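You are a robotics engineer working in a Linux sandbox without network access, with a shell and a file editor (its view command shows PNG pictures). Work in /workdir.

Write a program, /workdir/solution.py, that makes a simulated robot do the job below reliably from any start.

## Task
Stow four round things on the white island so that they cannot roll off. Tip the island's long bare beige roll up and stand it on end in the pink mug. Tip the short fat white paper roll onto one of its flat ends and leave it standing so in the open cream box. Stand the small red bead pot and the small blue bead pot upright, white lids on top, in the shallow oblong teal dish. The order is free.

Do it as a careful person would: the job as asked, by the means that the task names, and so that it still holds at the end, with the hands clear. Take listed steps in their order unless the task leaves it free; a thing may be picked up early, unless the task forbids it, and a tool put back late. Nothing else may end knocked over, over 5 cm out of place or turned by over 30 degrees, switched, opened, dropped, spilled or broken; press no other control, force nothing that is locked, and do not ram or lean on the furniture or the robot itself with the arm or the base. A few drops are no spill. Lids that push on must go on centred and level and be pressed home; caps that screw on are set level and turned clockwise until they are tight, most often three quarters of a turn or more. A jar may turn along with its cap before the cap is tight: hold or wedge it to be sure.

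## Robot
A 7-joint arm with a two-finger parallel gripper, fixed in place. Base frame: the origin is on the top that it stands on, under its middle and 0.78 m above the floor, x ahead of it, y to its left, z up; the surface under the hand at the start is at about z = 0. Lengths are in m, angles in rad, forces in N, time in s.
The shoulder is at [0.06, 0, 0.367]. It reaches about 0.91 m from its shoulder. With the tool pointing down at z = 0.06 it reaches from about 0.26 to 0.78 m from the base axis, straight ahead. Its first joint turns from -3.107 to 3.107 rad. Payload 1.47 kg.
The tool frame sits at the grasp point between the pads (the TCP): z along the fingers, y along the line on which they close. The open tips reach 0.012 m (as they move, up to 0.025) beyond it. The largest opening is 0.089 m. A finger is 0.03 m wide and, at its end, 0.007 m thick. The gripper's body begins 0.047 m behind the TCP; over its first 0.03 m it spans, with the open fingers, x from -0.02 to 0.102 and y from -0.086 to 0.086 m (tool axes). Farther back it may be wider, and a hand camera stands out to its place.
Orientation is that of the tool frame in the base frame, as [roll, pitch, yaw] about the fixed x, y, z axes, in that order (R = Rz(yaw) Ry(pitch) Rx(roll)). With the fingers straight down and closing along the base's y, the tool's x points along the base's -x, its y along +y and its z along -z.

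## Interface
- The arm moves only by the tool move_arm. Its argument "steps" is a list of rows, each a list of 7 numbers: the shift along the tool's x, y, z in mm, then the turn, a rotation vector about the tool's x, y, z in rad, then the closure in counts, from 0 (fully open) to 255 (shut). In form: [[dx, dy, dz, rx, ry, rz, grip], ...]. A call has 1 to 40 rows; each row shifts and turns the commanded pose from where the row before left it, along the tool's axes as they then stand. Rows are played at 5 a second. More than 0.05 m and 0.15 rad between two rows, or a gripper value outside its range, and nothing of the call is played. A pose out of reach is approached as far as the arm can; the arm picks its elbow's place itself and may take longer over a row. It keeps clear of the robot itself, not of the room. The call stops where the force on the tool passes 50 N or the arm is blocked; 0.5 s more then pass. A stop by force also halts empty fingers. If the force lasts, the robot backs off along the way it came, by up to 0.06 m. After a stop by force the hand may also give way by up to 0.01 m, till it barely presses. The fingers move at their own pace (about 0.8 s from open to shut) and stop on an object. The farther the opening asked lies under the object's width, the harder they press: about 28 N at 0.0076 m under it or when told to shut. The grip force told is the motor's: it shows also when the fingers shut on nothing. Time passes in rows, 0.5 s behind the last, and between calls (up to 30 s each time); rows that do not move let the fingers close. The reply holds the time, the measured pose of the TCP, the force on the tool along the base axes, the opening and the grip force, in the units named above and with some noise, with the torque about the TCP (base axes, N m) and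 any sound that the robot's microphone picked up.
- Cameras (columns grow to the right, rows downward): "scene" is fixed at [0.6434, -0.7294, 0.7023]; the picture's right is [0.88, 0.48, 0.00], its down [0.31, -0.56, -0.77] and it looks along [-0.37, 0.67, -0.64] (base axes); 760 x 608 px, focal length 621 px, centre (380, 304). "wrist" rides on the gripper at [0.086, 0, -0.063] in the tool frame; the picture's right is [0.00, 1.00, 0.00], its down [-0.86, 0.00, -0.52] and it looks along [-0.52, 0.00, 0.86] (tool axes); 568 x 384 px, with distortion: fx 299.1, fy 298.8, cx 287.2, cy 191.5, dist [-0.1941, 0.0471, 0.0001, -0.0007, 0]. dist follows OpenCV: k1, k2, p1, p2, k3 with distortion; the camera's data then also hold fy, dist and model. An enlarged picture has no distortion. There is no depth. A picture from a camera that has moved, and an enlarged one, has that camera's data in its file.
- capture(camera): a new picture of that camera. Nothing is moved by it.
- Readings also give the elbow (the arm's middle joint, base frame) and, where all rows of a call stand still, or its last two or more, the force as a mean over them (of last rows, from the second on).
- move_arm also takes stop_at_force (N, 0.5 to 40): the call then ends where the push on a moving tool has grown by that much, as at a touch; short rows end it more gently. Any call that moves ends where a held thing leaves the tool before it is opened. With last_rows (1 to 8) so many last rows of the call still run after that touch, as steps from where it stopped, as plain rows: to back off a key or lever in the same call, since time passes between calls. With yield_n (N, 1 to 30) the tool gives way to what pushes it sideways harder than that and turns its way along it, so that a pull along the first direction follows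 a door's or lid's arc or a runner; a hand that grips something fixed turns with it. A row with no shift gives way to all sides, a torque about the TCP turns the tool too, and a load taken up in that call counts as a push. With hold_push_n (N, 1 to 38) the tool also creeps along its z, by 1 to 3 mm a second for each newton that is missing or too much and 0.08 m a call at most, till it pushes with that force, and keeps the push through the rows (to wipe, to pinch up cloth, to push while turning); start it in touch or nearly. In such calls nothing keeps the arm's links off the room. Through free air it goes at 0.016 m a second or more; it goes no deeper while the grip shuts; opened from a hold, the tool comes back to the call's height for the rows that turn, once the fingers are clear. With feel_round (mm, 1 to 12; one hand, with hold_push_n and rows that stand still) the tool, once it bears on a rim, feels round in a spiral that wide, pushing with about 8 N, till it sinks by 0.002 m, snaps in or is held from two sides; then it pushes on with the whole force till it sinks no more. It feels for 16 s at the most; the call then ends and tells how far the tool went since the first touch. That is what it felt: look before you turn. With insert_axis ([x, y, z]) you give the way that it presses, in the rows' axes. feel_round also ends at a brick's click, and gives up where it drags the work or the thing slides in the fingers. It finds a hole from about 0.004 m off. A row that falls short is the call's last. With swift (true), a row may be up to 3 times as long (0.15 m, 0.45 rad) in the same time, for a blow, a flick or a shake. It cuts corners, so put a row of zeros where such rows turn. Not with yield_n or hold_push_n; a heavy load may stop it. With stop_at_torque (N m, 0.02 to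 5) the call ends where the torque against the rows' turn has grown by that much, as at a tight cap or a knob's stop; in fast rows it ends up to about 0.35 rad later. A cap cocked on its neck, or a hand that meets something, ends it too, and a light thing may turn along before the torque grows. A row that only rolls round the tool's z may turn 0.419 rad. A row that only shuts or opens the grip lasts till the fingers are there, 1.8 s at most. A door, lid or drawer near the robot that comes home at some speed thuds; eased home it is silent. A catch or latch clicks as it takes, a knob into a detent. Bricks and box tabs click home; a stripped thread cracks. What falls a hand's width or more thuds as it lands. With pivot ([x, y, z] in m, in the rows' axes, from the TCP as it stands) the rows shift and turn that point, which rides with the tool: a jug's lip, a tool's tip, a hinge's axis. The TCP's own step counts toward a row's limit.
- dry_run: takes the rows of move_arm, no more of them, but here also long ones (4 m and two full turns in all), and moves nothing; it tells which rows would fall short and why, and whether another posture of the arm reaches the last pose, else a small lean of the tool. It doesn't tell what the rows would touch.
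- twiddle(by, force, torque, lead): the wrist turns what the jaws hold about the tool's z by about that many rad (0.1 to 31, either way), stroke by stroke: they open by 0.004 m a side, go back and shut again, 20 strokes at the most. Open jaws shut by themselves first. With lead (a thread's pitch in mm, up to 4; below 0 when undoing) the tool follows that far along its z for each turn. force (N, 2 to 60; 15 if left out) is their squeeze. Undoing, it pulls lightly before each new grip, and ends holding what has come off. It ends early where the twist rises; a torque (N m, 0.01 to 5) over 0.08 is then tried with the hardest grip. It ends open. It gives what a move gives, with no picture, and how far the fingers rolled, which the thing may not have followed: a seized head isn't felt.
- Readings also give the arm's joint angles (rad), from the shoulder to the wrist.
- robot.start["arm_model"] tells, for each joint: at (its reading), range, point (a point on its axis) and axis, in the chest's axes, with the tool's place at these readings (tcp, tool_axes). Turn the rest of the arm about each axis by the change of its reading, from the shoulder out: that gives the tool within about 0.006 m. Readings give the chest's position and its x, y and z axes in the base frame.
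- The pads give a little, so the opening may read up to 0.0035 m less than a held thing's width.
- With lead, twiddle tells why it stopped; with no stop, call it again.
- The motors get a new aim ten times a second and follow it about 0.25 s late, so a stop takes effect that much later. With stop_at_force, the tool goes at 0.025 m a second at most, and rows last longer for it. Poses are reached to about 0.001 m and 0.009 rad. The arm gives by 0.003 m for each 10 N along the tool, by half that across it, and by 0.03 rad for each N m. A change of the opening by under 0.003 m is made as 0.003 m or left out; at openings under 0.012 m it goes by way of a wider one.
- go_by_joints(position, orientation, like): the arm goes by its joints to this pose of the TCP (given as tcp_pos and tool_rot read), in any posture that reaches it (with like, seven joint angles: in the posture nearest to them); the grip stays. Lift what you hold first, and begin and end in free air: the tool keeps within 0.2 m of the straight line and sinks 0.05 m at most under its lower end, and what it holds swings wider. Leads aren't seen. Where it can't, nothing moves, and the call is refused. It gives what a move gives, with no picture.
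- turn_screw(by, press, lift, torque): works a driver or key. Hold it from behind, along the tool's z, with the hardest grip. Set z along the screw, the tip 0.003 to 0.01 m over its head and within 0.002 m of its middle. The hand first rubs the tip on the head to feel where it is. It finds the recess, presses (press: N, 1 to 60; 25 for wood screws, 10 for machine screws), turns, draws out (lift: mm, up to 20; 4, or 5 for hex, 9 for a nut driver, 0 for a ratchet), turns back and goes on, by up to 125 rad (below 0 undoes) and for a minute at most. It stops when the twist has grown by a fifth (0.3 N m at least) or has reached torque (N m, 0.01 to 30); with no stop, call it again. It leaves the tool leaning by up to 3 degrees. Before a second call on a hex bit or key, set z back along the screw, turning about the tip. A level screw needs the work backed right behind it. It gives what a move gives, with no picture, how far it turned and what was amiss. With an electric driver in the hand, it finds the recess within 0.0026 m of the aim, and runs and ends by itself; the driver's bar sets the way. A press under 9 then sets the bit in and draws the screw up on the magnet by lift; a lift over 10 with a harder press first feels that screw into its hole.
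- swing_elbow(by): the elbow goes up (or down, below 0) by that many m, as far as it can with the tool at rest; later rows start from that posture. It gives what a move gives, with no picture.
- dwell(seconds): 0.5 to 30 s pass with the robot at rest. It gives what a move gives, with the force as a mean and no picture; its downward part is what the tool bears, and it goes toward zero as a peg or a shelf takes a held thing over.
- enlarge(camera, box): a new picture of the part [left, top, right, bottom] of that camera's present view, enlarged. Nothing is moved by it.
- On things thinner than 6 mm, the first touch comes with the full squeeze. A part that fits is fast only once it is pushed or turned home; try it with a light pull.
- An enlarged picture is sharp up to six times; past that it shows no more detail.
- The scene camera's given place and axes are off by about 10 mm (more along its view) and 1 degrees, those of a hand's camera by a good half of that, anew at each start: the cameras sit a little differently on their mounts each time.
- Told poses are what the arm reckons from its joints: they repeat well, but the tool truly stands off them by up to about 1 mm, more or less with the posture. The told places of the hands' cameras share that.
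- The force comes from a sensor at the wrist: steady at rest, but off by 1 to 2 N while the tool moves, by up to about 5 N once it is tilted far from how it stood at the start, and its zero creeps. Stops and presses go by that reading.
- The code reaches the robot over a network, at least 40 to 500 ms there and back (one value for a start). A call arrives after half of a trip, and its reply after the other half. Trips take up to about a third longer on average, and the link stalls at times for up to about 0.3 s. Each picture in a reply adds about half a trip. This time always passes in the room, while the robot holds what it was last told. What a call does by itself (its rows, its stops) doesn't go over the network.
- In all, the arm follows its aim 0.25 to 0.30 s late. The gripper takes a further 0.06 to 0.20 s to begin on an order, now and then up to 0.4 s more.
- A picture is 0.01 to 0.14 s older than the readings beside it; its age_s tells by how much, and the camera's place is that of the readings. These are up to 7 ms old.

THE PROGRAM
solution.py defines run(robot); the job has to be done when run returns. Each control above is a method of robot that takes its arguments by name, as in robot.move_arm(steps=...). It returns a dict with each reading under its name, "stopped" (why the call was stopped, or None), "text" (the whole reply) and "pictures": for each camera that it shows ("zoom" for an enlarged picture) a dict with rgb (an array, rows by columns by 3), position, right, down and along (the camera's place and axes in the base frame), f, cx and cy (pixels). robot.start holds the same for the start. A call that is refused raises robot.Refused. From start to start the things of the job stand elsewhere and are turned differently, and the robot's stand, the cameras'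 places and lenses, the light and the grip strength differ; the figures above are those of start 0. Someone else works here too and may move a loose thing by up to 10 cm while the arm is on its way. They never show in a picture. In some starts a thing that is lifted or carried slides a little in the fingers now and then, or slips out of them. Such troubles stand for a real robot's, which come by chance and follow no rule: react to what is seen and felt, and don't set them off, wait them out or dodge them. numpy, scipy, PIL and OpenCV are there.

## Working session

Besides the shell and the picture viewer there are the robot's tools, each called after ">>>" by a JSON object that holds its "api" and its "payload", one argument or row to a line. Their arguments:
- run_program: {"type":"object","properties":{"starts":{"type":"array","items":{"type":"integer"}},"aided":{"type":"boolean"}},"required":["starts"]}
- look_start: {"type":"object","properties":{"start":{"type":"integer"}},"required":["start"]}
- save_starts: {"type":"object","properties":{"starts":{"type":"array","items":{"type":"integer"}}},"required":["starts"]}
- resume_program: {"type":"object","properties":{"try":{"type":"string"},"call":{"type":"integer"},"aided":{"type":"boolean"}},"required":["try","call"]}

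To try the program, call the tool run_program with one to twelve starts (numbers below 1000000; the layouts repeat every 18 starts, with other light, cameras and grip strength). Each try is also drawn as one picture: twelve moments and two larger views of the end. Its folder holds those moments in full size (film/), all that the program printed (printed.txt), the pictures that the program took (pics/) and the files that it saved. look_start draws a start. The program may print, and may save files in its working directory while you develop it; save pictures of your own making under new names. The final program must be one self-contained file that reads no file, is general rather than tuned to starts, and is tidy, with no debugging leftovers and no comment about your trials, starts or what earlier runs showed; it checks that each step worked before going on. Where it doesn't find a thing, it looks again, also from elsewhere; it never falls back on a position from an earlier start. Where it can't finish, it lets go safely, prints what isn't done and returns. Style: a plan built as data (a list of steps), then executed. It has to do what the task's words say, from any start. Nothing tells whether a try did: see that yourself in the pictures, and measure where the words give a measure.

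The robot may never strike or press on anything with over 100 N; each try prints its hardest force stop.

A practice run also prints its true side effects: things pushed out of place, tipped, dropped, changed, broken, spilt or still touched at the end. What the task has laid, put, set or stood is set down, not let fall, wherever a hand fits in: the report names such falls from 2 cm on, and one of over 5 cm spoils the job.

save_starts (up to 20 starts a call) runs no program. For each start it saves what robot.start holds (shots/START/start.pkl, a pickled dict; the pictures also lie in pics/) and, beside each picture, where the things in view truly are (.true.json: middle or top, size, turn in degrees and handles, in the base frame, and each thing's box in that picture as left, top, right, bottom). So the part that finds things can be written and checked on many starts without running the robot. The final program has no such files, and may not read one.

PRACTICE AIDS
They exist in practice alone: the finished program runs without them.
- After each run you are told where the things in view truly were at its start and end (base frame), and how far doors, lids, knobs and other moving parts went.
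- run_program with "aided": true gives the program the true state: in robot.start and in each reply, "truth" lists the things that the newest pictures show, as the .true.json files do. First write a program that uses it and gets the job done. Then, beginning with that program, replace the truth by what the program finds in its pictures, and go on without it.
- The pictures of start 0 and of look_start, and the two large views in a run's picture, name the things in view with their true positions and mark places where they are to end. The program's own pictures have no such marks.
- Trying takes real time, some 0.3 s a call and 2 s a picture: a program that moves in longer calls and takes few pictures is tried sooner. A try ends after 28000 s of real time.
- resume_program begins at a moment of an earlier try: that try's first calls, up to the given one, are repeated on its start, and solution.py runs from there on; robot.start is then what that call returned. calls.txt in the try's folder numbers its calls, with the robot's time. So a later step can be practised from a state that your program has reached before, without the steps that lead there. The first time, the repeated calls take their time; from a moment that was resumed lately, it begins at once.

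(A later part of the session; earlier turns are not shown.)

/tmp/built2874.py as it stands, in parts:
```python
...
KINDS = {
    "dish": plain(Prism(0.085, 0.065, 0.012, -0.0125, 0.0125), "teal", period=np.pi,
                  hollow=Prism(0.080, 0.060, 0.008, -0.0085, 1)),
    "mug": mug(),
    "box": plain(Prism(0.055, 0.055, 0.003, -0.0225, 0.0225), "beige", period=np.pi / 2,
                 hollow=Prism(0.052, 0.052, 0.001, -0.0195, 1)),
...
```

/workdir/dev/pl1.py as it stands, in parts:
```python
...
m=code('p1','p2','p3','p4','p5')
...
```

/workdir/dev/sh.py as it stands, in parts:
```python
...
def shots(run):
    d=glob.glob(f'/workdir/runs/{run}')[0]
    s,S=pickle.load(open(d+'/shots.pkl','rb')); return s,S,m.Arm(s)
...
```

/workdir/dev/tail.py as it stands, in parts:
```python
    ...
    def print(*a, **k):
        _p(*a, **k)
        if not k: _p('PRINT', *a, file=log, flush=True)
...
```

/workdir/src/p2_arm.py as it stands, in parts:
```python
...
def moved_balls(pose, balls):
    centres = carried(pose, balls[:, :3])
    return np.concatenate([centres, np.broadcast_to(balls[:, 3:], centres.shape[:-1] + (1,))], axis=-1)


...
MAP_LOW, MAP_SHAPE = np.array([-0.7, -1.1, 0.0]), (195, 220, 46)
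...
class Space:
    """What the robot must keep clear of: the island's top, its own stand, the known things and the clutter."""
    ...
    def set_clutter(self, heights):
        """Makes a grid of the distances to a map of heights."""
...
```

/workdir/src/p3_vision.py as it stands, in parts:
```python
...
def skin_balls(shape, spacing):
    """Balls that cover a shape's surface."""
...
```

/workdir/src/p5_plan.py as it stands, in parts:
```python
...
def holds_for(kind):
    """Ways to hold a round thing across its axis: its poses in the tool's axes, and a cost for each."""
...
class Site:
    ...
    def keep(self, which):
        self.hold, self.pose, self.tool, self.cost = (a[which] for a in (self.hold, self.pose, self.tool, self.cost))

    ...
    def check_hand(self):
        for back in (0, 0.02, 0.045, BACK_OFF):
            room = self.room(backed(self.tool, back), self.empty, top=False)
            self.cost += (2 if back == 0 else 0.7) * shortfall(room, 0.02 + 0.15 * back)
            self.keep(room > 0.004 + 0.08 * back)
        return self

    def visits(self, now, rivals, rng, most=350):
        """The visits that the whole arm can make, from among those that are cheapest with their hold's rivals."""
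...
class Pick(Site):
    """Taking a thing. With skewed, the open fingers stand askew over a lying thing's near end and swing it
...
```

```bash
cd /workdir && cat src/p6_eyes.py src/p7_job.py dev/tail.py dev/sh.py
```

```text
# ---------------------------------------------------------------------------------------------- looking

LARGE_THINGS, SMALL_THINGS = ("dish", "box", "mug", "long roll"), ("red pot", "blue pot", "paper roll")
ALL_WAYS = ("standing", "lying", "upside down")
ALBUM_SIZE = 20


class Eyes:
    """Takes pictures, chooses where to take them from, and brings the model of the island up to date."""

    def __init__(self, driver, world):
        self.driver, self.world, self.space, self.rng = driver, world, world.space, driver.rng
        self.album = [self.picture(camera, driver.reading["pictures"][camera]) for camera in ("scene", "wrist")]
        self.mount = np.linalg.inv(driver.pose) @ self.album[1].told

    def picture(self, camera, data):
        links = self.space.arm.body(self.driver.joints)[1]
        hand = moved_balls(self.driver.pose, hand_balls(self.driver.gap))
        return Picture(camera, data, np.vstack([links, hand]), self.world.corrections)

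    def take(self, camera):
        return self.picture(camera, self.driver.robot.capture(camera=camera)["pictures"][camera])

    def look(self):
        return [self.take("scene"), self.take("wrist")]

    def viewpoints(self, aims, earlier, count=800):
        """Postures from which the hand's camera shows these points; those first that add most to earlier pictures."""
        rng, arm, hand = self.rng, self.space.arm, self.driver.hand
        targets = aims[rng.integers(len(aims), size=count)] + rng.normal(size=(count, 3)) * [0.08, 0.08, 0]
        sides, rights = (turned(EAST, UP, rng.uniform(-np.pi, np.pi, count)) for _ in range(2))
        back = turned(UP, sides, rng.uniform(0.1, 0.75, count))
        cameras = pose_of(targets + back * rng.uniform(0.4, 0.6, (count, 1)), rights, -back)
        tools = cameras @ np.linalg.inv(self.mount)
        good = arm.may_reach(tools) & (self.space.least_room(tools, hand) > 0.07) & (tools[:, 2, 2] < -0.5)
        cameras, tools = cameras[good], tools[good]
        if not good.any():
            return []
        x, y, depth = np.moveaxis(carried(np.linalg.inv(cameras), aims), -1, 0)
        shown = (np.abs(x) < 0.85 * depth) & (y > -0.55 * depth) & (y < np.where(np.abs(x) < 0.3 * depth, 0.5, 0.15) * depth)
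        rays = unit(cameras[:, None, :3, 3] - aims)
        for length in np.arange(0.02, 0.3, 0.02):
            shown &= STAND[0][0].distance(aims + length * rays - STAND[0][1]) > 0.01
        novelty, times = np.full(shown.shape, 0.7), np.ones(len(aims))
        for picture in earlier:
            seen = picture.shows(aims)
            angle = np.arccos(np.clip(dot(rays, unit(picture.pose[:3, 3] - aims)), -1, 1))
            novelty, times = np.where(seen, np.minimum(novelty, angle), novelty), times + seen
        gain = (shown * novelty / times * 0.55 / np.maximum(depth, 0.55)).sum(axis=1)
        q, awkward = arm.postures(tools, self.driver.joints)
        q, score = q[np.arange(len(q)), awkward.argmin(axis=1)], gain / (gain.max() + 1e-9) - 0.5 * awkward.min(axis=1)
        best = [k for k in np.argsort(-score)[:12] if np.isfinite(score[k])]
        return [q[k] for k in best if self.space.arm_room(q[k], hand)[0] > 0.04]

    def tour(self, aims, count, earlier=()):
        """Pictures of some points from several new sides, and then one of the scene."""
        pictures = []
        for _ in range(count):
            for posture in self.viewpoints(aims, [*earlier, *pictures])[:4]:
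                if self.space.route(self.driver.joints, posture, self.driver.hand, self.rng) is not None:
                    self.driver.travel(posture)
                    pictures.append(self.take("wrist"))
                    break
        pictures.append(self.take("scene"))
        self.album = (self.album + pictures)[-ALBUM_SIZE:]
        return pictures

    def survey(self):
        """Finds all things, calibrates the cameras and maps the clutter."""
        world, things = self.world, self.world.things
        glimpses = {name: world.glimpse(name, self.album) for name in KINDS if name != "paper roll"}
        aims = np.array([pose[:3, 3] for pose in glimpses.values() if pose is not None] + [[0.5, 0, 0]])
        self.space.set_clutter(unseen_heights(aims))
        self.driver.slide(shifted(self.driver.pose, max(UNSEEN_NEAR + 0.1 - self.driver.pose[2, 3], 0) * UP))
        for tour in range(4):
            self.tour(aims, 4, self.album)
            for names in (LARGE_THINGS, SMALL_THINGS):
                for name in names:
                    world.seek(name, [picture for picture in self.album if world.trusts(picture)])
                world.calibrate(self.album)
            missing = [name for name in KINDS if name not in things]
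            if tour and not missing:
                break
            aims = np.vstack([world.places, places_near((0.35, 0), 0.55, 0.22)]) if missing else world.places
        world.map_clutter(self.album)

    def remap(self, names):
        """Looks round some things from further sides, and maps the clutter anew."""
        places = np.array([self.world.things[name][:3, 3] for name in names])
        aims = (places[:, None] + turned(0.08 * EAST, UP, np.arange(4) * np.pi / 2)).reshape(-1, 3)
        self.follow(self.tour(aims, 3, self.album))
        self.world.map_clutter(self.album)

    def follow(self, pictures, closely=None):
        """Checks all things against new pictures."""
        for name in self.world.things:
            shown = None if name == self.space.held else self.world.recheck(name, pictures, name == closely)
            if shown is not None:
                (self.world.doubted.discard if shown else self.world.doubted.add)(name)

    def hunt(self, name):
        """Looks for a thing that is not where it was: first near that place, then all over."""
        world, pictures = self.world, []
        last = world.things[name][:3, 3] * [1, 1, 0] if name in world.things else 0.5 * EAST
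        for radius, step, count in ((0.2, 0.13, 2), (0.5, 0.25, 3), (2 * WORK_RADIUS, 0.3, 4)):
            pictures += self.tour(np.vstack([last, places_near(last, radius, step)]), count, pictures)
            pose = world.find(name, pictures, ["standing"] if KINDS[name].hollow else ALL_WAYS, last, radius + 0.1)
            if pose is not None:
                world.things[name] = pose
                pictures += self.tour(pose[None, :3, 3], 2, pictures)
            if name in world.things and world.settle(name, pictures):
                world.doubted.discard(name)
                self.follow(pictures)
                return
        raise Trouble(f"the {name} is nowhere to be seen")
# ---------------------------------------------------------------------------------------------- doing the job

ATTEMPTS, ROUNDS = 6, 3


def brought_along(tool, old, new):
    """A tool's pose, moved as a round thing has moved from one pose to another."""
    turn = np.cross(old[:3, 2], new[:3, 2]) * np.sign(old[:3, 2] @ new[:3, 2])
    same = nudged(old, np.hstack([new[:3, 3] - old[:3, 3], turn])[None])[0]
    return same @ np.linalg.inv(old) @ tool


class Job:
    """Carries out the steps of the plan."""

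    def __init__(self, robot):
        self.space = Space(Arm(robot.start))
        self.world, self.driver = World(self.space), Driver(robot, self.space)
        self.eyes, self.things, self.rng = Eyes(self.driver, self.world), self.space.things, self.driver.rng
        self.mishaps, self.failed = (Trouble, robot.Refused), []

    @property
    def undone(self):
        return [step for step in PLAN if not self.world.is_stowed(**step)]

    def carry_out(self, thing, into):
        for _ in range(ATTEMPTS):
            try:
                self.locate(thing, into)
                if self.world.is_stowed(thing, into):
                    return
                take, leave = self.plan(thing, into)
                self.take(thing, take)
                self.leave(thing, into, leave)
            except self.mishaps as mishap:
                print(f"{thing}: {mishap}")
                self.recover(thing)

    def locate(self, *names):
        for name in names:
            if not self.world.knows(name):
                self.eyes.hunt(name)

    def plan(self, name, into):
        """The visits that take a thing and stow it; or else a visit that takes it so that it can be set down elsewhere."""
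        holds, costs = holds_for(KINDS[name])
        for direct in (True, True, False):
            for skewed in (False, True) if abs(self.things[name][2, 2]) < 0.3 and KINDS[name].reach > 0.1 else (False,):
                pick = Pick(self.space, name, holds, skewed).shun(self.failed)
                put = self.site(name, into if direct else None, holds)
                visits = plan_transfer(self.space, pick, put, costs, self.driver.joints, self.rng)
                if visits:
                    return visits if direct else (visits[0], None)
            if direct:
                self.eyes.remap([name, into])
                self.locate(name, into)
        raise Trouble("the hand finds no way to take it")

    def site(self, name, into, holds):
        put = stowing_site(self.space, name, into, holds) if into else resting_site(self.world, name, holds, self.rng)
        return put.shun(self.failed)

    def still_serves(self, name, visit, tool):
        """Whether a visit can be made as planned with the tool at a slightly different pose."""
        near = norm((tool - visit.tool)[:3, 3]) < 0.015 and norm(turn_between(tool, visit.tool)) < 0.1
        way_in = backed(tool, np.array([[0], [0.03]]))
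        return near and self.space.least_room(way_in, hand_balls(visit.gap), ignore=[name]).min() > 0.001

    def take(self, name, visit):
        """Goes to a thing, looks at it from near by and once more between the fingers, grips it and lifts it."""
        driver, kind, planned = self.driver, KINDS[name], self.things[name]
        driver.grip(visit.gap)
        driver.travel(visit.clear)
        self.eyes.follow(self.eyes.look(), closely=name)
        seen = self.things[name]
        tool = brought_along(visit.tool, planned, seen)
        if not (self.world.knows(name) and self.still_serves(name, visit, tool)):
            raise Trouble("it is not where it was")
        driver.slide(backed(tool))
        if driver.slide(tool, 0.005, stop_at_force=5):
            self.withdraw(visit, "the hand has met something on its way in")
        self.eyes.follow(self.eyes.look())
        if apart(kind, seen, self.things[name]) > 0.012:
            self.withdraw(visit, "it is not between the fingers")
        driver.grip(0)
        if not -0.006 < driver.gap - 2 * kind.body.corner < 0.004:
            self.withdraw(visit, "the fingers have not closed on it")
        self.world.doubted.discard(name)
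        driver.carry(name, tool @ visit.hold)
        for shift in visit.lift:
            driver.slide(shifted(tool, shift), 0.008)

    def withdraw(self, visit, why):
        self.failed.append(visit.tool)
        self.back_off(visit.gap)
        self.eyes.follow(self.eyes.look())
        raise Trouble(why)

    def back_off(self, gap):
        self.driver.grip(gap)
        self.driver.slide(backed(self.driver.pose), 0.005, stop_at_force=8)

    def look_loaded(self, closely=None):
        """Sees how the held thing sits in the fingers, and where the others are."""
        pictures, name = self.eyes.look(), self.space.held
        self.driver.carry(name, self.world.in_hand(name, pictures, self.driver.pose))
        self.eyes.follow(pictures, closely)

    def aim(self, name, into, visit):
        """The tool's pose that brings the thing, as it is held now, to the spot that is nearest to the planned one."""
        shifts = stowing_spots(self.space, name, into)[0] - visit.thing[:3, 3] if into else np.zeros((1, 3))
        return shifted(visit.thing, min(shifts, key=norm)) @ np.linalg.inv(self.driver.hold)

    def leave(self, name, into, visit=None):
        """Sets the held thing down in a container; or at a free place, if none is named or it can't be reached."""
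        driver = self.driver
        self.look_loaded()
        for attempt in range(ATTEMPTS):
            self.locate(into or name)
            if visit is None or not self.still_serves(name, visit, self.aim(name, into, visit)):
                visit = plan_leaving(self.site(name, into, driver.hold[None]), driver.joints, self.rng)
            if visit is None:
                into = None
                continue
            driver.travel(visit.raised)
            self.look_loaded(closely=into)
            tool = self.aim(name, into, visit)
            if not (self.world.knows(into or name) and self.still_serves(name, visit, tool)):
                continue
            driver.slide(shifted(tool, visit.lift[-1]), 0.008)
            if self.lower(tool) and self.rests(name, into, visit, 0.012 + 0.005 * attempt):
                self.back_off(visit.gap)
                pictures = self.eyes.look()
                self.world.settle(name, pictures)
                self.eyes.follow(pictures)
                return
            self.failed.append(visit.tool)
            driver.slide(shifted(driver.pose, (tool[2, 3] + visit.lift[-1, 2] - driver.pose[2, 3]) * UP), 0.008)
        raise Trouble("the hand finds no way to set it down")

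    def lower(self, tool):
        """Goes down to about this pose, and tells whether the held thing has touched down."""
        return (self.driver.slide(shifted(tool, 0.012 * UP), 0.005, stop_at_force=4)
                or self.driver.slide(shifted(tool, -0.025 * UP), 0.001, stop_at_force=3))

    def rests(self, name, into, visit, leeway):
        """Whether the held thing has touched down at about the planned height, and is seen to stand as it should."""
        if self.things[name][2, 3] - visit.thing[2, 3] > max(leeway, 0.2 * visit.lift[-1, 2]):
            return False
        self.look_loaded()
        self.things[name][2, 3] = visit.thing[2, 3]
        return not into or self.world.stands_in(name, into)

    def recover(self, name):
        """Gets the hand empty after a mishap."""
        try:
            if self.space.held:
                self.leave(name, None)
        except self.mishaps as mishap:
            print(f"{name}: {mishap}")
        if self.driver.closure == 255 and not self.space.held:
            self.world.doubted.add(name)
            self.things[name] = shifted(self.things[name], (KINDS[name].body.corner - self.things[name][2, 3]) * UP)
            self.driver.grip(OPEN_GAP)

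    def inspect(self):
        """Looks at everything from above, with the hand clear."""
        self.eyes.follow(self.eyes.tour(self.world.places, 2))


def run(robot):
    job = Job(robot)
    try:
        job.eyes.survey()
        for _ in range(ROUNDS):
            for step in job.undone:
                job.carry_out(**step)
            job.inspect()
            if not job.undone:
                break
    except job.mishaps as mishap:
        print(f"stopped: {mishap}")
    for step in job.undone:
        print(f"not done: the {step['thing']} does not stand in the {step['into']}")
import pickle as _pk, time as _time, traceback as _tb, sys as _sys, resource as _res
_run = run
def run(robot):
    global print
    log = open('log.txt', 'w'); shots = []; J = []; t0 = _time.process_time()
    def say(*a): print(f"{J[0].driver.reading['clock'] if J else 0:6.1f} cpu{_time.process_time()-t0:5.0f}", *a, file=log, flush=True)
    def r3(v): return np.round(np.asarray(v, float), 3).tolist()
    class R:
        start = robot.start; Refused = robot.Refused
        def __getattr__(self, name):
            f = getattr(robot, name)
            def call(**k):
                try: r = f(**k)
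                except robot.Refused as e: say('   REFUSED', name, e); raise
                if name == 'capture':
                    if len(shots) > 170: raise KeyError('too many pictures')
                    j = J[0]; fr = _sys._getframe(); st = []
                    while fr: st.append(fr.f_code.co_name); fr = fr.f_back
                    st = [s for s in st if s in ('survey','remap','hunt','take','leave','rests','withdraw','inspect','recover')]
                    shots.append(dict(camera=k['camera'], data=r['pictures'][k['camera']], truth=r.get('truth'), joints=j.driver.joints, pose=j.driver.pose, gap=j.driver.gap,
                                      things=dict(j.things), held=j.space.held, corr=dict(j.world.corrections), where=st, clock=j.driver.reading['clock']))
                    say('   pic', len(shots) - 1, k['camera'], st[1:])
                else:
                    extra = {a: b for a, b in k.items() if a not in ('steps', 'position', 'orientation', 'like')}
                    say('  ', name, len(k.get('steps', [])), extra, 'tcp', r3(r['tcp_pos']), 'F', r['contact_force'], 'gap', r['finger_gap'], (r['stopped'] or '')[:150].replace('the force on the tool changed by as much as was asked','FORCE').split('; the comm')[0], r.get('sound', ''),
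                        '' if name != 'go_by_joints' else f"dq {np.abs(np.array(r['joint angles'])-k['like']).max():.2f}")
                    if 'hear' in r['text'] or 'sound' in r['text']: say('   TEXT', r['text'][-300:].replace('\n', ' | '))
                return r
            return call
    def wrap(cls, name, show):
        f = getattr(cls, name)
        def g(*a, **k):
            before = dict(J[0].things) if J else {}
            try: out = f(*a, **k)
            except Exception as e: say(name, [x for x in a[1:] if isinstance(x, str)], 'RAISED', repr(e)); raise
            s = show(out, before, *a, **k)
            if s: say(name, s)
            return out
        setattr(cls, name, g)
    def dlt(a, b): return f"d{np.round(1000*(b[:3,3]-a[:3,3])).astype(int).tolist()} a{np.degrees(np.arccos(min(1,abs(a[:3,2]@b[:3,2])))):.1f}"
    def P(p): return None if p is None else f"{r3(p[:3,3])} z{np.round(p[:3,2],2).tolist()}"
    def fit(w, n, pics, p): return 'fit %.2f w%.1f' % mean_fit(w.sights(n, pics), p)
    init = Job.__init__
    def new_init(self, rb): init(self, rb); J.append(self)
    Job.__init__ = new_init
    wrap(World, 'find', lambda o, b, w, n, pics, *a, **k: f"{n} {len(pics)}pics {P(o)} " + (fit(w, n, pics, o) if o is not None else ''))
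    wrap(World, 'recheck', lambda o, b, w, n, pics, closely=False: (closely or o is False or w.things[n] is not b[n]) and f"{n} {o} {dlt(b[n], w.things[n])} {fit(w, n, pics, b[n])} -> {fit(w, n, pics, w.things[n])}")
    wrap(World, 'best_near', lambda o, b, w, n, pics, *fr: f"{n} {dlt(b[n], o[0])} {fit(w, n, pics, b[n])} -> {o[1]} {P(o[0])}")
    wrap(World, 'map_clutter', lambda o, b, w, pics: (shots.append(dict(camera='map', heights=w.space.heights.copy(), things=dict(w.things), joints=J[0].driver.joints)), ' '.join(f"{n} {r3(p[:2,3])} {fit(w, n, pics, p)};" for n, p in w.things.items()))[1])
    def V(v): return v and f"cost {v.cost:.1f} tcp {r3(v.tool[:3,3])} z{np.round(v.tool[:3,2],2).tolist()} hold {P(v.hold)}"
    wrap(Job, 'plan', lambda o, b, j, n, i: f"{n}\n      take {V(o[0])}\n      leave {V(o[1])}")
    wrap(Job, 'rests', lambda o, b, j, n, i, v, l: f"{n} {o} dz {1000*(b[n][2,3]-v.thing[2,3]):.1f}")
    wrap(Job, 'carry_out', lambda o, b, j, thing, into: f"{thing} stowed={j.world.is_stowed(thing, into)}")
    import builtins; _p = builtins.print
    def print(*a, **k):
        _p(*a, **k)
        if not k: _p('PRINT', *a, file=log, flush=True)
    try: _run(R())
    except Exception: say(_tb.format_exc()); print(_tb.format_exc()[-600:])
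    finally:
        say('END', {n: P(p) for n, p in J[0].things.items()})
        print('end', round(J[0].driver.reading['clock']), 's, cpu', round(_time.process_time() - t0), 'pics', len(shots), 'MB', _res.getrusage(0).ru_maxrss // 1024)
        _pk.dump((robot.start, shots), open('shots.pkl', 'wb'))
import sys,time,glob; sys.path.insert(0,'/workdir/dev')
from data import *
import cv2
m=code()
def shots(run):
    d=glob.glob(f'/workdir/runs/{run}')[0]
    s,S=pickle.load(open(d+'/shots.pkl','rb')); return s,S,m.Arm(s)
def picture(arm,sh,corr=None):
    links=arm.body(sh['joints'])[1]
    return m.Picture(sh['camera'],sh['data'],np.vstack([links,m.moved_balls(sh['pose'],m.hand_balls(sh['gap']))]),corr or sh['corr'])
def draw(im,p,n,T,M=np.array([[1,0,0],[0,1,0]]),col=(0,255,0)):
    for part in m.KINDS[n].parts:
        r=part.shape.outline(40)[0]
        for zz in(part.shape.low,part.shape.high):
            a,b,d=p.project(m.carried(T,np.column_stack([r,np.full(len(r),zz)])))
            for x,y in (np.column_stack([a,b,np.ones(len(a))])@M.T)[d>0.02]: cv2.circle(im,(int(round(x)),int(round(y))),1,col,-1)
def tile(p,n,T,size=300,others=(),pad=1.3):
    u,v,d=p.project(T[:3,3]); h=min(int(m.KINDS[n].reach*p.focal[0]/max(d,.03)*pad)+4,300)
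    im=np.clip(p.rgb,0,255).astype(np.uint8); k=size/2/h
    M=np.array([[k,0,size/2-k*u],[0,k,size/2-k*v]]); t=cv2.warpAffine(im,M,(size,size),flags=cv2.INTER_CUBIC)
    draw(t,p,n,T,M)
    for o in others: draw(t,p,n,o,M,(255,0,255))
    return t
def sheet(tiles,cols,fn='/workdir/pics/w.png'):
    tiles=list(tiles); tiles+=[0*tiles[0]]*(-len(tiles)%cols)
    cv2.imwrite(fn,np.vstack([np.hstack(tiles[k:k+cols]) for k in range(0,len(tiles),cols)])[...,::-1])
```

```bash
cd /workdir && ls runs | tail -20; cat runs/011_start3/printed.txt | head -30; grep -v " pic \|go_by\|find " runs/011_start3/log.txt | cut -c1-260 | sed -n 1,200p | grep -v "move_arm" | head -70
```

```text
008_start31
008_start32
008_start33
008_start34
008_start35
009_start0
010_start0
010_start1
010_start2
010_start3
010_start4
010_start5
010_start6
010_start7
010_start8
011_start1
011_start2
011_start3
011_start5
011_start6
long roll: the hand finds no way to take it
long roll: the hand finds no way to take it
long roll: the hand finds no way to take it
long roll: the hand finds no way to take it
long roll: the hand finds no way to take it
long roll: the hand finds no way to take it
long roll: the arm finds no clear way
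long roll: the hand finds no way to take it
long roll: the hand finds no way to take it
long roll: the hand finds no way to take it
long roll: the hand finds no way to take it
long roll: the hand finds no way to take it
self.tour(aims, 3, self.album))
                ~~~~~~~~~^^^^^^^^^^^^^^^^^^^^^
  File "solution.py", line 1563, in tour
    pictures.append(self.take("wrist"))
                    ~~~~~~~~~^^^^^^^^^
  File "solution.py", line 1523, in take
    return self.picture(camera, self.driver.robot.capture(camera=camera)["pictures"][camera])
                                ~~~~~~~~~~~~~~~~~~~~~~~~~^^^^^^^^^^^^^^^
  File "solution.py", line 1820, in call
    if len(shots) > 170: raise KeyError('too many pictures')
                         ^^^^^^^^^^^^^^^^^^^^^^^^^^^^^^^^^^^
KeyError: 'too many pictures'

end 605 s, cpu 208 pics 171 MB 557
  38.0 cpu   33 map_clutter dish [0.457, 0.479] fit 0.85 w10.3; box [0.476, 0.181] fit 0.83 w11.8; mug [0.656, -0.067] fit 0.68 w9.1; long roll [0.909, 0.052] fit 0.83 w10.9; red pot [0.695, 0.224] fit 0.67 w9.3; blue pot [0.598, 0.337] fit 0.65 w9.0; paper ro
  38.0 cpu   35 plan red pot
      take cost 0.4 tcp [0.694, 0.224, 0.056] z[0.17, -0.02, -0.98] hold [0.003, 0.0, 0.024] z[-0.17, 0.0, -0.98]
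      leave cost 0.4 tcp [0.417, 0.486, 0.06] z[0.17, -0.0, -0.98] hold [0.003, 0.0, 0.024] z[-0.17, 0.0, -0.98]
  62.7 cpu   36 recheck red pot True d[0, 0, 0] a0.0 fit 0.74 w1.8 -> fit 0.74 w1.8
  74.8 cpu   37 best_near red pot d[0, 0, 1] a0.2 fit 0.61 w0.5 -> 0.7360537562502338 [0.696, 0.225, 0.114] z[0.01, -0.0, 1.0]
  80.1 cpu   37 best_near red pot d[3, 0, -1] a2.4 fit 0.51 w0.7 -> 0.7470845484805047 [0.421, 0.486, 0.092] z[0.05, 0.0, 1.0]
  80.1 cpu   38 recheck dish True d[4, -1, 0] a0.0 fit 0.78 w1.5 -> fit 0.82 w1.5
  88.3 cpu   38 best_near red pot d[0, 0, -1] a0.0 fit 0.68 w0.7 -> 0.710010130996096 [0.422, 0.485, 0.037] z[-0.0, -0.0, 1.0]
  88.3 cpu   38 rests red pot True dz 2.1
  94.8 cpu   39 best_near red pot d[1, 1, -1] a1.7 fit 0.67 w1.9 -> 0.8167654002217485 [0.423, 0.486, 0.035] z[0.03, 0.0, 1.0]
  94.8 cpu   39 carry_out red pot stowed=True
  94.8 cpu   41 plan blue pot
      take cost 0.1 tcp [0.596, 0.337, 0.056] z[0.32, -0.13, -0.94] hold [0.006, 0.0, 0.023] z[-0.34, 0.0, -0.94]
      leave cost 0.1 tcp [0.499, 0.47, 0.06] z[0.33, -0.09, -0.94] hold [0.006, 0.0, 0.023] z[-0.34, 0.0, -0.94]
 100.5 cpu   41 recheck blue pot True d[0, 0, 0] a0.0 fit 0.78 w1.9 -> fit 0.81 w1.9
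 113.5 cpu   43 best_near blue pot d[1, 0, 0] a2.2 fit 0.61 w0.7 -> 0.6686345534296642 [0.599, 0.336, 0.112] z[0.03, -0.02, 1.0]
 115.8 cpu   43 best_near blue pot d[-1, 0, -1] a0.2 fit 0.57 w0.8 -> 0.7197049891287347 [0.502, 0.47, 0.092] z[0.04, -0.01, 1.0]
 115.8 cpu   44 recheck dish True d[-6, 1, 0] a0.0 fit 0.75 w0.8 -> fit 0.91 w0.7
 123.8 cpu   44 best_near blue pot d[-1, 0, -4] a1.2 fit 0.37 w0.6 -> 0.5030013190353905 [0.495, 0.471, 0.034] z[-0.02, 0.0, 1.0]
 123.8 cpu   44 rests blue pot True dz 1.5
 130.6 cpu   45 best_near blue pot d[2, 0, 0] a4.4 fit 0.48 w1.7 -> 0.6277416028030681 [0.497, 0.471, 0.036] z[0.05, -0.01, 1.0]
 130.6 cpu   45 carry_out blue pot stowed=True
 130.6 cpu   47 plan paper roll
      take cost 0.1 tcp [0.641, 0.132, 0.042] z[0.13, -0.51, -0.85] hold [-0.023, 0.0, 0.024] z[0.87, 0.0, -0.5]
      leave cost 0.7 tcp [0.483, 0.174, 0.075] z[-0.61, 0.61, -0.5] hold [-0.023, 0.0, 0.024] z[0.87, 0.0, -0.5]
 135.4 cpu   47 recheck paper roll True d[1, 1, 0] a1.0 fit 0.51 w2.0 -> fit 0.58 w2.0
 147.9 cpu   48 best_near paper roll d[-1, 1, -1] a3.8 fit 0.32 w0.7 -> 0.42291593362211133 [0.656, 0.107, 0.111] z[-0.54, 0.84, 0.07]
 154.5 cpu   49 best_near paper roll d[0, 0, -4] a2.6 fit 0.18 w1.1 -> 0.40346032010040517 [0.476, 0.181, 0.12] z[0.02, -0.01, 1.0]
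 154.5 cpu   49 recheck box True d[1, -1, 0] a0.0 fit 0.73 w0.6 -> fit 0.75 w0.6
 163.6 cpu   50 best_near paper roll d[0, 0, 1] a0.7 fit 0.26 w0.9 -> 0.35228177243674885 [0.477, 0.18, 0.044] z[-0.0, 0.01, 1.0]
 163.6 cpu   50 rests paper roll True dz -0.3
 170.0 cpu   51 best_near paper roll d[0, -1, 1] a4.1 fit 0.40 w1.8 -> 0.6715099757575521 [0.476, 0.178, 0.044] z[0.06, -0.01, 1.0]
 170.0 cpu   51 carry_out paper roll stowed=True
 186.9 cpu   58 map_clutter dish [0.456, 0.479] fit 0.81 w11.5; box [0.477, 0.179] fit 0.78 w12.7; mug [0.656, -0.067] fit 0.68 w12.8; long roll [0.909, 0.052] fit 0.84 w14.0; red pot [0.418, 0.488] fit 0.08 w9.2; blue pot [0.497, 0.471] fit 0.12 w9.5; paper r
 203.5 cpu   64 map_clutter dish [0.456, 0.479] fit 0.80 w13.5; box [0.477, 0.179] fit 0.77 w15.9; mug [0.656, -0.067] fit 0.68 w16.1; long roll [0.909, 0.052] fit 0.83 w18.0; red pot [0.418, 0.488] fit 0.13 w10.6; blue pot [0.497, 0.471] fit 0.18 w10.8; paper
 203.5 cpu   64 plan ['long roll', 'mug'] RAISED Trouble('the hand finds no way to take it')
PRINT long roll: the hand finds no way to take it
 217.5 cpu   71 map_clutter dish [0.456, 0.479] fit 0.80 w11.8; box [0.477, 0.179] fit 0.76 w13.7; mug [0.656, -0.067] fit 0.66 w16.2; long roll [0.909, 0.052] fit 0.84 w18.9; red pot [0.418, 0.488] fit 0.19 w9.5; blue pot [0.497, 0.471] fit 0.28 w9.7; paper r
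 234.3 cpu   77 map_clutter dish [0.456, 0.479] fit 0.77 w10.1; box [0.477, 0.179] fit 0.74 w13.0; mug [0.656, -0.067] fit 0.67 w16.6; long roll [0.909, 0.052] fit 0.82 w18.9; red pot [0.418, 0.488] fit 0.30 w9.2; blue pot [0.497, 0.471] fit 0.40 w8.8; paper r
 234.3 cpu   78 plan ['long roll', 'mug'] RAISED Trouble('the hand finds no way to take it')
PRINT long roll: the hand finds no way to take it
 251.3 cpu   85 map_clutter dish [0.456, 0.479] fit 0.75 w8.0; box [0.477, 0.179] fit 0.73 w11.5; mug [0.656, -0.067] fit 0.65 w16.6; long roll [0.909, 0.052] fit 0.84 w19.0; red pot [0.418, 0.488] fit 0.48 w6.9; blue pot [0.497, 0.471] fit 0.58 w7.8; paper ro
 267.4 cpu   91 map_clutter dish [0.456, 0.479] fit 0.76 w7.5; box [0.477, 0.179] fit 0.72 w11.0; mug [0.656, -0.067] fit 0.64 w16.7; long roll [0.909, 0.052] fit 0.83 w19.9; red pot [0.418, 0.488] fit 0.48 w6.3; blue pot [0.497, 0.471] fit 0.59 w7.0; paper ro
 267.4 cpu   91 plan ['long roll', 'mug'] RAISED Trouble('the hand finds no way to take it')
PRINT long roll: the hand finds no way to take it
 283.8 cpu   98 map_clutter dish [0.456, 0.479] fit 0.75 w7.7; box [0.477, 0.179] fit 0.73 w10.1; mug [0.656, -0.067] fit 0.63 w16.4; long roll [0.909, 0.052] fit 0.83 w19.9; red pot [0.418, 0.488] fit 0.49 w6.5; blue pot [0.497, 0.471] fit 0.59 w6.9; paper ro
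 304.4 cpu  105 map_clutter dish [0.456, 0.479] fit 0.75 w8.3; box [0.477, 0.179] fit 0.73 w10.8; mug [0.656, -0.067] fit 0.64 w17.5; long roll [0.909, 0.052] fit 0.81 w19.6; red pot [0.418, 0.488] fit 0.50 w6.9; blue pot [0.497, 0.471] fit 0.60 w7.1; paper ro
 304.4 cpu  105 plan ['long roll', 'mug'] RAISED Trouble('the hand finds no way to take it')
PRINT long roll: the hand finds no way to take it
 317.0 cpu  112 map_clutter dish [0.456, 0.479] fit 0.74 w8.8; box [0.477, 0.179] fit 0.72 w10.3; mug [0.656, -0.067] fit 0.63 w16.9; long roll [0.909, 0.052] fit 0.83 w19.6; red pot [0.418, 0.488] fit 0.50 w6.9; blue pot [0.497, 0.471] fit 0.58 w8.4; paper ro
 335.5 cpu  118 map_clutter dish [0.456, 0.479] fit 0.75 w8.2; box [0.477, 0.179] fit 0.71 w10.2; mug [0.656, -0.067] fit 0.63 w16.6; long roll [0.909, 0.052] fit 0.82 w19.6; red pot [0.418, 0.488] fit 0.50 w6.7; blue pot [0.497, 0.471] fit 0.60 w7.5; paper ro
 335.5 cpu  118 plan ['long roll', 'mug'] RAISED Trouble('the hand finds no way to take it')
PRINT long roll: the hand finds no way to take it
 350.2 cpu  124 map_clutter dish [0.456, 0.479] fit 0.75 w8.9; box [0.477, 0.179] fit 0.70 w9.6; mug [0.656, -0.067] fit 0.62 w16.2; long roll [0.909, 0.052] fit 0.84 w19.4; red pot [0.418, 0.488] fit 0.51 w7.5; blue pot [0.497, 0.471] fit 0.59 w8.0; paper rol
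 369.8 cpu  131 map_clutter dish [0.456, 0.479] fit 0.76 w8.4; box [0.477, 0.179] fit 0.70 w10.2; mug [0.656, -0.067] fit 0.65 w16.9; long roll [0.909, 0.052] fit 0.83 w19.4; red pot [0.418, 0.488] fit 0.51 w7.5; blue pot [0.497, 0.471] fit 0.59 w8.2; paper ro
 369.8 cpu  131 plan ['long roll', 'mug'] RAISED Trouble('the hand finds no way to take it')
PRINT long roll: the hand finds no way to take it
 369.8 cpu  131 carry_out long roll stowed=False
 400.6 cpu  140 map_clutter dish [0.456, 0.479] fit 0.80 w10.0; box [0.477, 0.179] fit 0.71 w12.4; mug [0.656, -0.067] fit 0.64 w18.2; long roll [0.909, 0.052] fit 0.82 w19.7; red pot [0.418, 0.488] fit 0.47 w8.9; blue pot [0.497, 0.471] fit 0.58 w8.7; paper r
 417.0 cpu  140 plan ['long roll', 'mug'] RAISED Trouble('the arm finds no clear way')
PRINT long roll: the arm finds no clear way
 425.9 cpu  146 map_clutter dish [0.456, 0.479] fit 0.79 w10.8; box [0.477, 0.179] fit 0.72 w12.9; mug [0.656, -0.067] fit 0.64 w18.1; long roll [0.909, 0.052] fit 0.82 w19.7; red pot [0.418, 0.488] fit 0.48 w9.6; blue pot [0.497, 0.471] fit 0.57 w9.4; paper r
 440.6 cpu  153 map_clutter dish [0.456, 0.479] fit 0.79 w9.8; box [0.477, 0.179] fit 0.72 w13.9; mug [0.656, -0.067] fit 0.64 w18.0; long roll [0.909, 0.052] fit 0.81 w19.9; red pot [0.418, 0.488] fit 0.46 w8.8; blue pot [0.497, 0.471] fit 0.59 w8.6; paper ro
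 440.6 cpu  153 plan ['long roll', 'mug'] RAISED Trouble('the hand finds no way to take it')
PRINT long roll: the hand finds no way to take it
 456.3 cpu  159 map_clutter dish [0.456, 0.479] fit 0.79 w10.1; box [0.477, 0.179] fit 0.70 w12.2; mug [0.656, -0.067] fit 0.61 w17.5; long roll [0.909, 0.052] fit 0.83 w19.5; red pot [0.418, 0.488] fit 0.47 w8.6; blue pot [0.497, 0.471] fit 0.58 w8.8; paper r
 471.1 cpu  165 map_clutter dish [0.456, 0.479] fit 0.76 w8.0; box [0.477, 0.179] fit 0.70 w10.5; mug [0.656, -0.067] fit 0.62 w17.2; long roll [0.909, 0.052] fit 0.83 w19.3; red pot [0.418, 0.488] fit 0.49 w6.7; blue pot [0.497, 0.471] fit 0.61 w6.9; paper ro
 471.1 cpu  166 plan ['long roll', 'mug'] RAISED Trouble('the hand finds no way to take it')
PRINT long roll: the hand finds no way to take it
```

```bash
cd /workdir && cat dev/pl1.py; cat dev/data.py; ls runs/011_start3; cat > dev/p3.py <<'EOF'
from sh import *
import pickle
s,S,arm=shots('011_start3')
maps=[x for x in S if x['camera']=='map']
for mp in maps[:3]:
    sp=m.Space(arm); sp.set_clutter(mp['heights']); sp.things.update(mp['things'])
    name='long roll'
    print(mp['things'][name].round(3))
    holds,costs=m.holds_for(m.KINDS[name])
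    for sk in (False,True):
        p=m.Pick(sp,name,holds,sk); n0=len(p.cost); p.keep(np.isfinite(p.cost)); n1=len(p.cost); p.check_hand(); n2=len(p.cost)
        v=p.visits(mp['joints'],costs,np.random.default_rng(0))
        print(sk,n0,n1,n2,len(v))
H=maps[1]['heights']
im=np.uint8(np.clip(H/0.3,0,1)*255); im=cv2.applyColorMap(im,cv2.COLORMAP_JET); im=cv2.resize(im,None,fx=5,fy=5,interpolation=cv2.INTER_NEAREST)
for n,T in maps[1]['things'].items():
    for b in m.moved_balls(T,m.skin_balls(m.KINDS[n],0.01)):
        c=(b[:2]-m.MAP_LOW[:2])/m.CELL*5+2.5; cv2.circle(im,(int(c[1]),int(c[0])),1,(255,255,255),-1)
cv2.imwrite('/workdir/pics/w.png',im[::-1,::-1][:700])
EOF
cd dev && python3 p3.py
```

```text
import sys,time; sys.path.insert(0,'/workdir/dev')
from data import *
m=code('p1','p2','p3','p4','p5')
def space(i):
    s=pickle.load(open(f'/workdir/shots/{i}/start.pkl','rb')); sp=m.Space(m.Arm(s))
    sp.things.update(pickle.load(open(f'/workdir/dev/cache/cal{i}.pkl','rb'))[0]); sp.set_clutter(pickle.load(open(f'/workdir/dev/cache/map{i}.pkl','rb')))
    return sp,np.array(s['joint angles'])
def tilt(v): return int(np.degrees(np.arccos(-v.tool[2,2]))*np.sign(v.tool[2,0]))
if __name__=='__main__':
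  for i in map(int,sys.argv[1:]):
    sp,q=space(i); rng=np.random.default_rng(0); line=f'{i:2d}'
    for st in m.PLAN:
        n=st['thing']; t=time.time(); holds,hc=m.holds_for(m.KINDS[n])
        pick=m.Pick(sp,n,holds); put=m.stowing_site(sp,n,st['into'],holds); a=(len(pick.cost),len(put.cost))
        r=m.plan_transfer(sp,pick,put,hc,q,rng)
        if r is None: line+=' SKEW'; r=m.plan_transfer(sp,m.Pick(sp,n,holds,True),m.stowing_site(sp,n,st['into'],holds),hc,q,rng)
        if r is None: line+=f'|{n[:4]} FAIL {a} {len(pick.cost)} {len(put.cost)}'; continue
        take,leave=r; c=take.cost+leave.cost; sp.things[n]=leave.thing; q=leave.clear
        line+=f'|{n[:4]} {c:.1f}({take.cost:.1f},{leave.cost:.1f}) {tilt(take)},{tilt(leave)} {time.time()-t:.0f}s'
    import resource; print(line,resource.getrusage(0).ru_maxrss//1024,flush=True)
import pickle,glob,numpy as np
RUNS=[f'runs/007_start{i}' for i in range(12)]+[f'runs/008_start{i}' for i in range(30,36)]
def load(i):
    return pickle.load(open('/workdir/'+RUNS[i]+'/out.pkl','rb'))
def code(*parts):
    G={}
    src=''.join(open(f).read() for f in sorted(glob.glob('/workdir/src/p*.py')) if not parts or f.split('/')[-1][:2] in parts)
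    import os; fn=f'/tmp/built{os.getpid()}.py'; open(fn,'w').write(src)
    import importlib.util,sys
    spec=importlib.util.spec_from_file_location('built',fn); m=importlib.util.module_from_spec(spec); sys.modules['built']=m; spec.loader.exec_module(m)
    return m
def truths(lists):
    """name -> pose (4x4), from several truth lists."""
    seen={}
    for l in lists:
        for t in l: seen.setdefault((t['name'],tuple(t['centre'])),t)
    ts=list(seen.values())
    lids=[t['centre'][:2] for t in ts if t['name']=='small gift box lid']
    out={}
    def pose(c,x,z):
        z=np.array(z,float); y=np.cross(z,x); y/=np.linalg.norm(y); T=np.eye(4); T[:3,:3]=np.stack([np.cross(y,z),y,z],1); T[:3,3]=c; return T
    pots=None
    for l in lists:
        p=[t for t in l if t['name']=='sealed bead pot']
        if len(p)==2: pots=p; break
    for t in ts:
        if 'yaw' not in t: continue
        a=np.radians(t['yaw']); d=np.array([np.cos(a),np.sin(a),0]); c=np.array(t['centre'],float); n=t['name']
        if n=='bracelet roll': out['long roll']=pose(c,[0,0,1],d)
        if n=='till roll': out['paper roll']=pose(c,[0,0,1],d)
        if n=='mug': c=c-0.019*d; c[2]=0.0475; out['mug']=pose(c,d,[0,0,1])
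        if n=='sorting dish': c[2]=0.0125; out['dish']=pose(c,d,[0,0,1])
        if n=='small gift box' and not any(np.hypot(*(c[:2]-l))<0.02 for l in lids): c[2]=0.0225; out['box']=pose(c,d,[0,0,1])
    if pots:
        for n,t in zip(('red pot','blue pot'),pots): out[n]=pose(t['centre'],[1,0,0],[0,0,1])
    return out,ts
calls.txt
film
film.png
log.txt
pics
printed.txt
shots.pkl
solution.py
[[ 0.     0.853 -0.522  0.909]
 [ 0.     0.522  0.853  0.052]
 [ 1.     0.     0.     0.021]
 [ 0.     0.     0.     1.   ]]
False 0 0 0 0
True 18 0 0 0
[[ 0.     0.853 -0.522  0.909]
 [ 0.     0.522  0.853  0.052]
 [ 1.     0.     0.     0.021]
 [ 0.     0.     0.     1.   ]]
False 0 0 0 0
True 18 0 0 0
[[ 0.     0.853 -0.522  0.909]
 [ 0.     0.522  0.853  0.052]
 [ 1.     0.     0.     0.021]
 [ 0.     0.     0.     1.   ]]
False 0 0 0 0
True 18 0 0 0
```

>>> {"api": "look_start", "payload": {
  "start": 3
}}

```text
clock: 0.0
tcp_pos: [0.5132, 0.03, 0.3267]
tool_rot: [-3.142, 0.002, 3.14]
contact_force: [0.0, 0.0, 0.0]
moment: [0.0, 0.0, 0.0]
finger_gap: 0.0888
grasp_force: 0.1
joint angles: [-1.442, 0.641, 1.761, 2.056, -0.656, 1.293, -2.567]
elbow: [0.1329, -0.1592, 0.6079]
chest position: [-0.0001, -0.0, 0.3669]
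chest axes: [[1.0, -0.0002, 0.0], [0.0002, 1.0, 0.0], [0.0, 0.0, 1.0]]
pictures: runs/012_start3/pics/000_scene.png, runs/012_start3/pics/000_wrist.png
```

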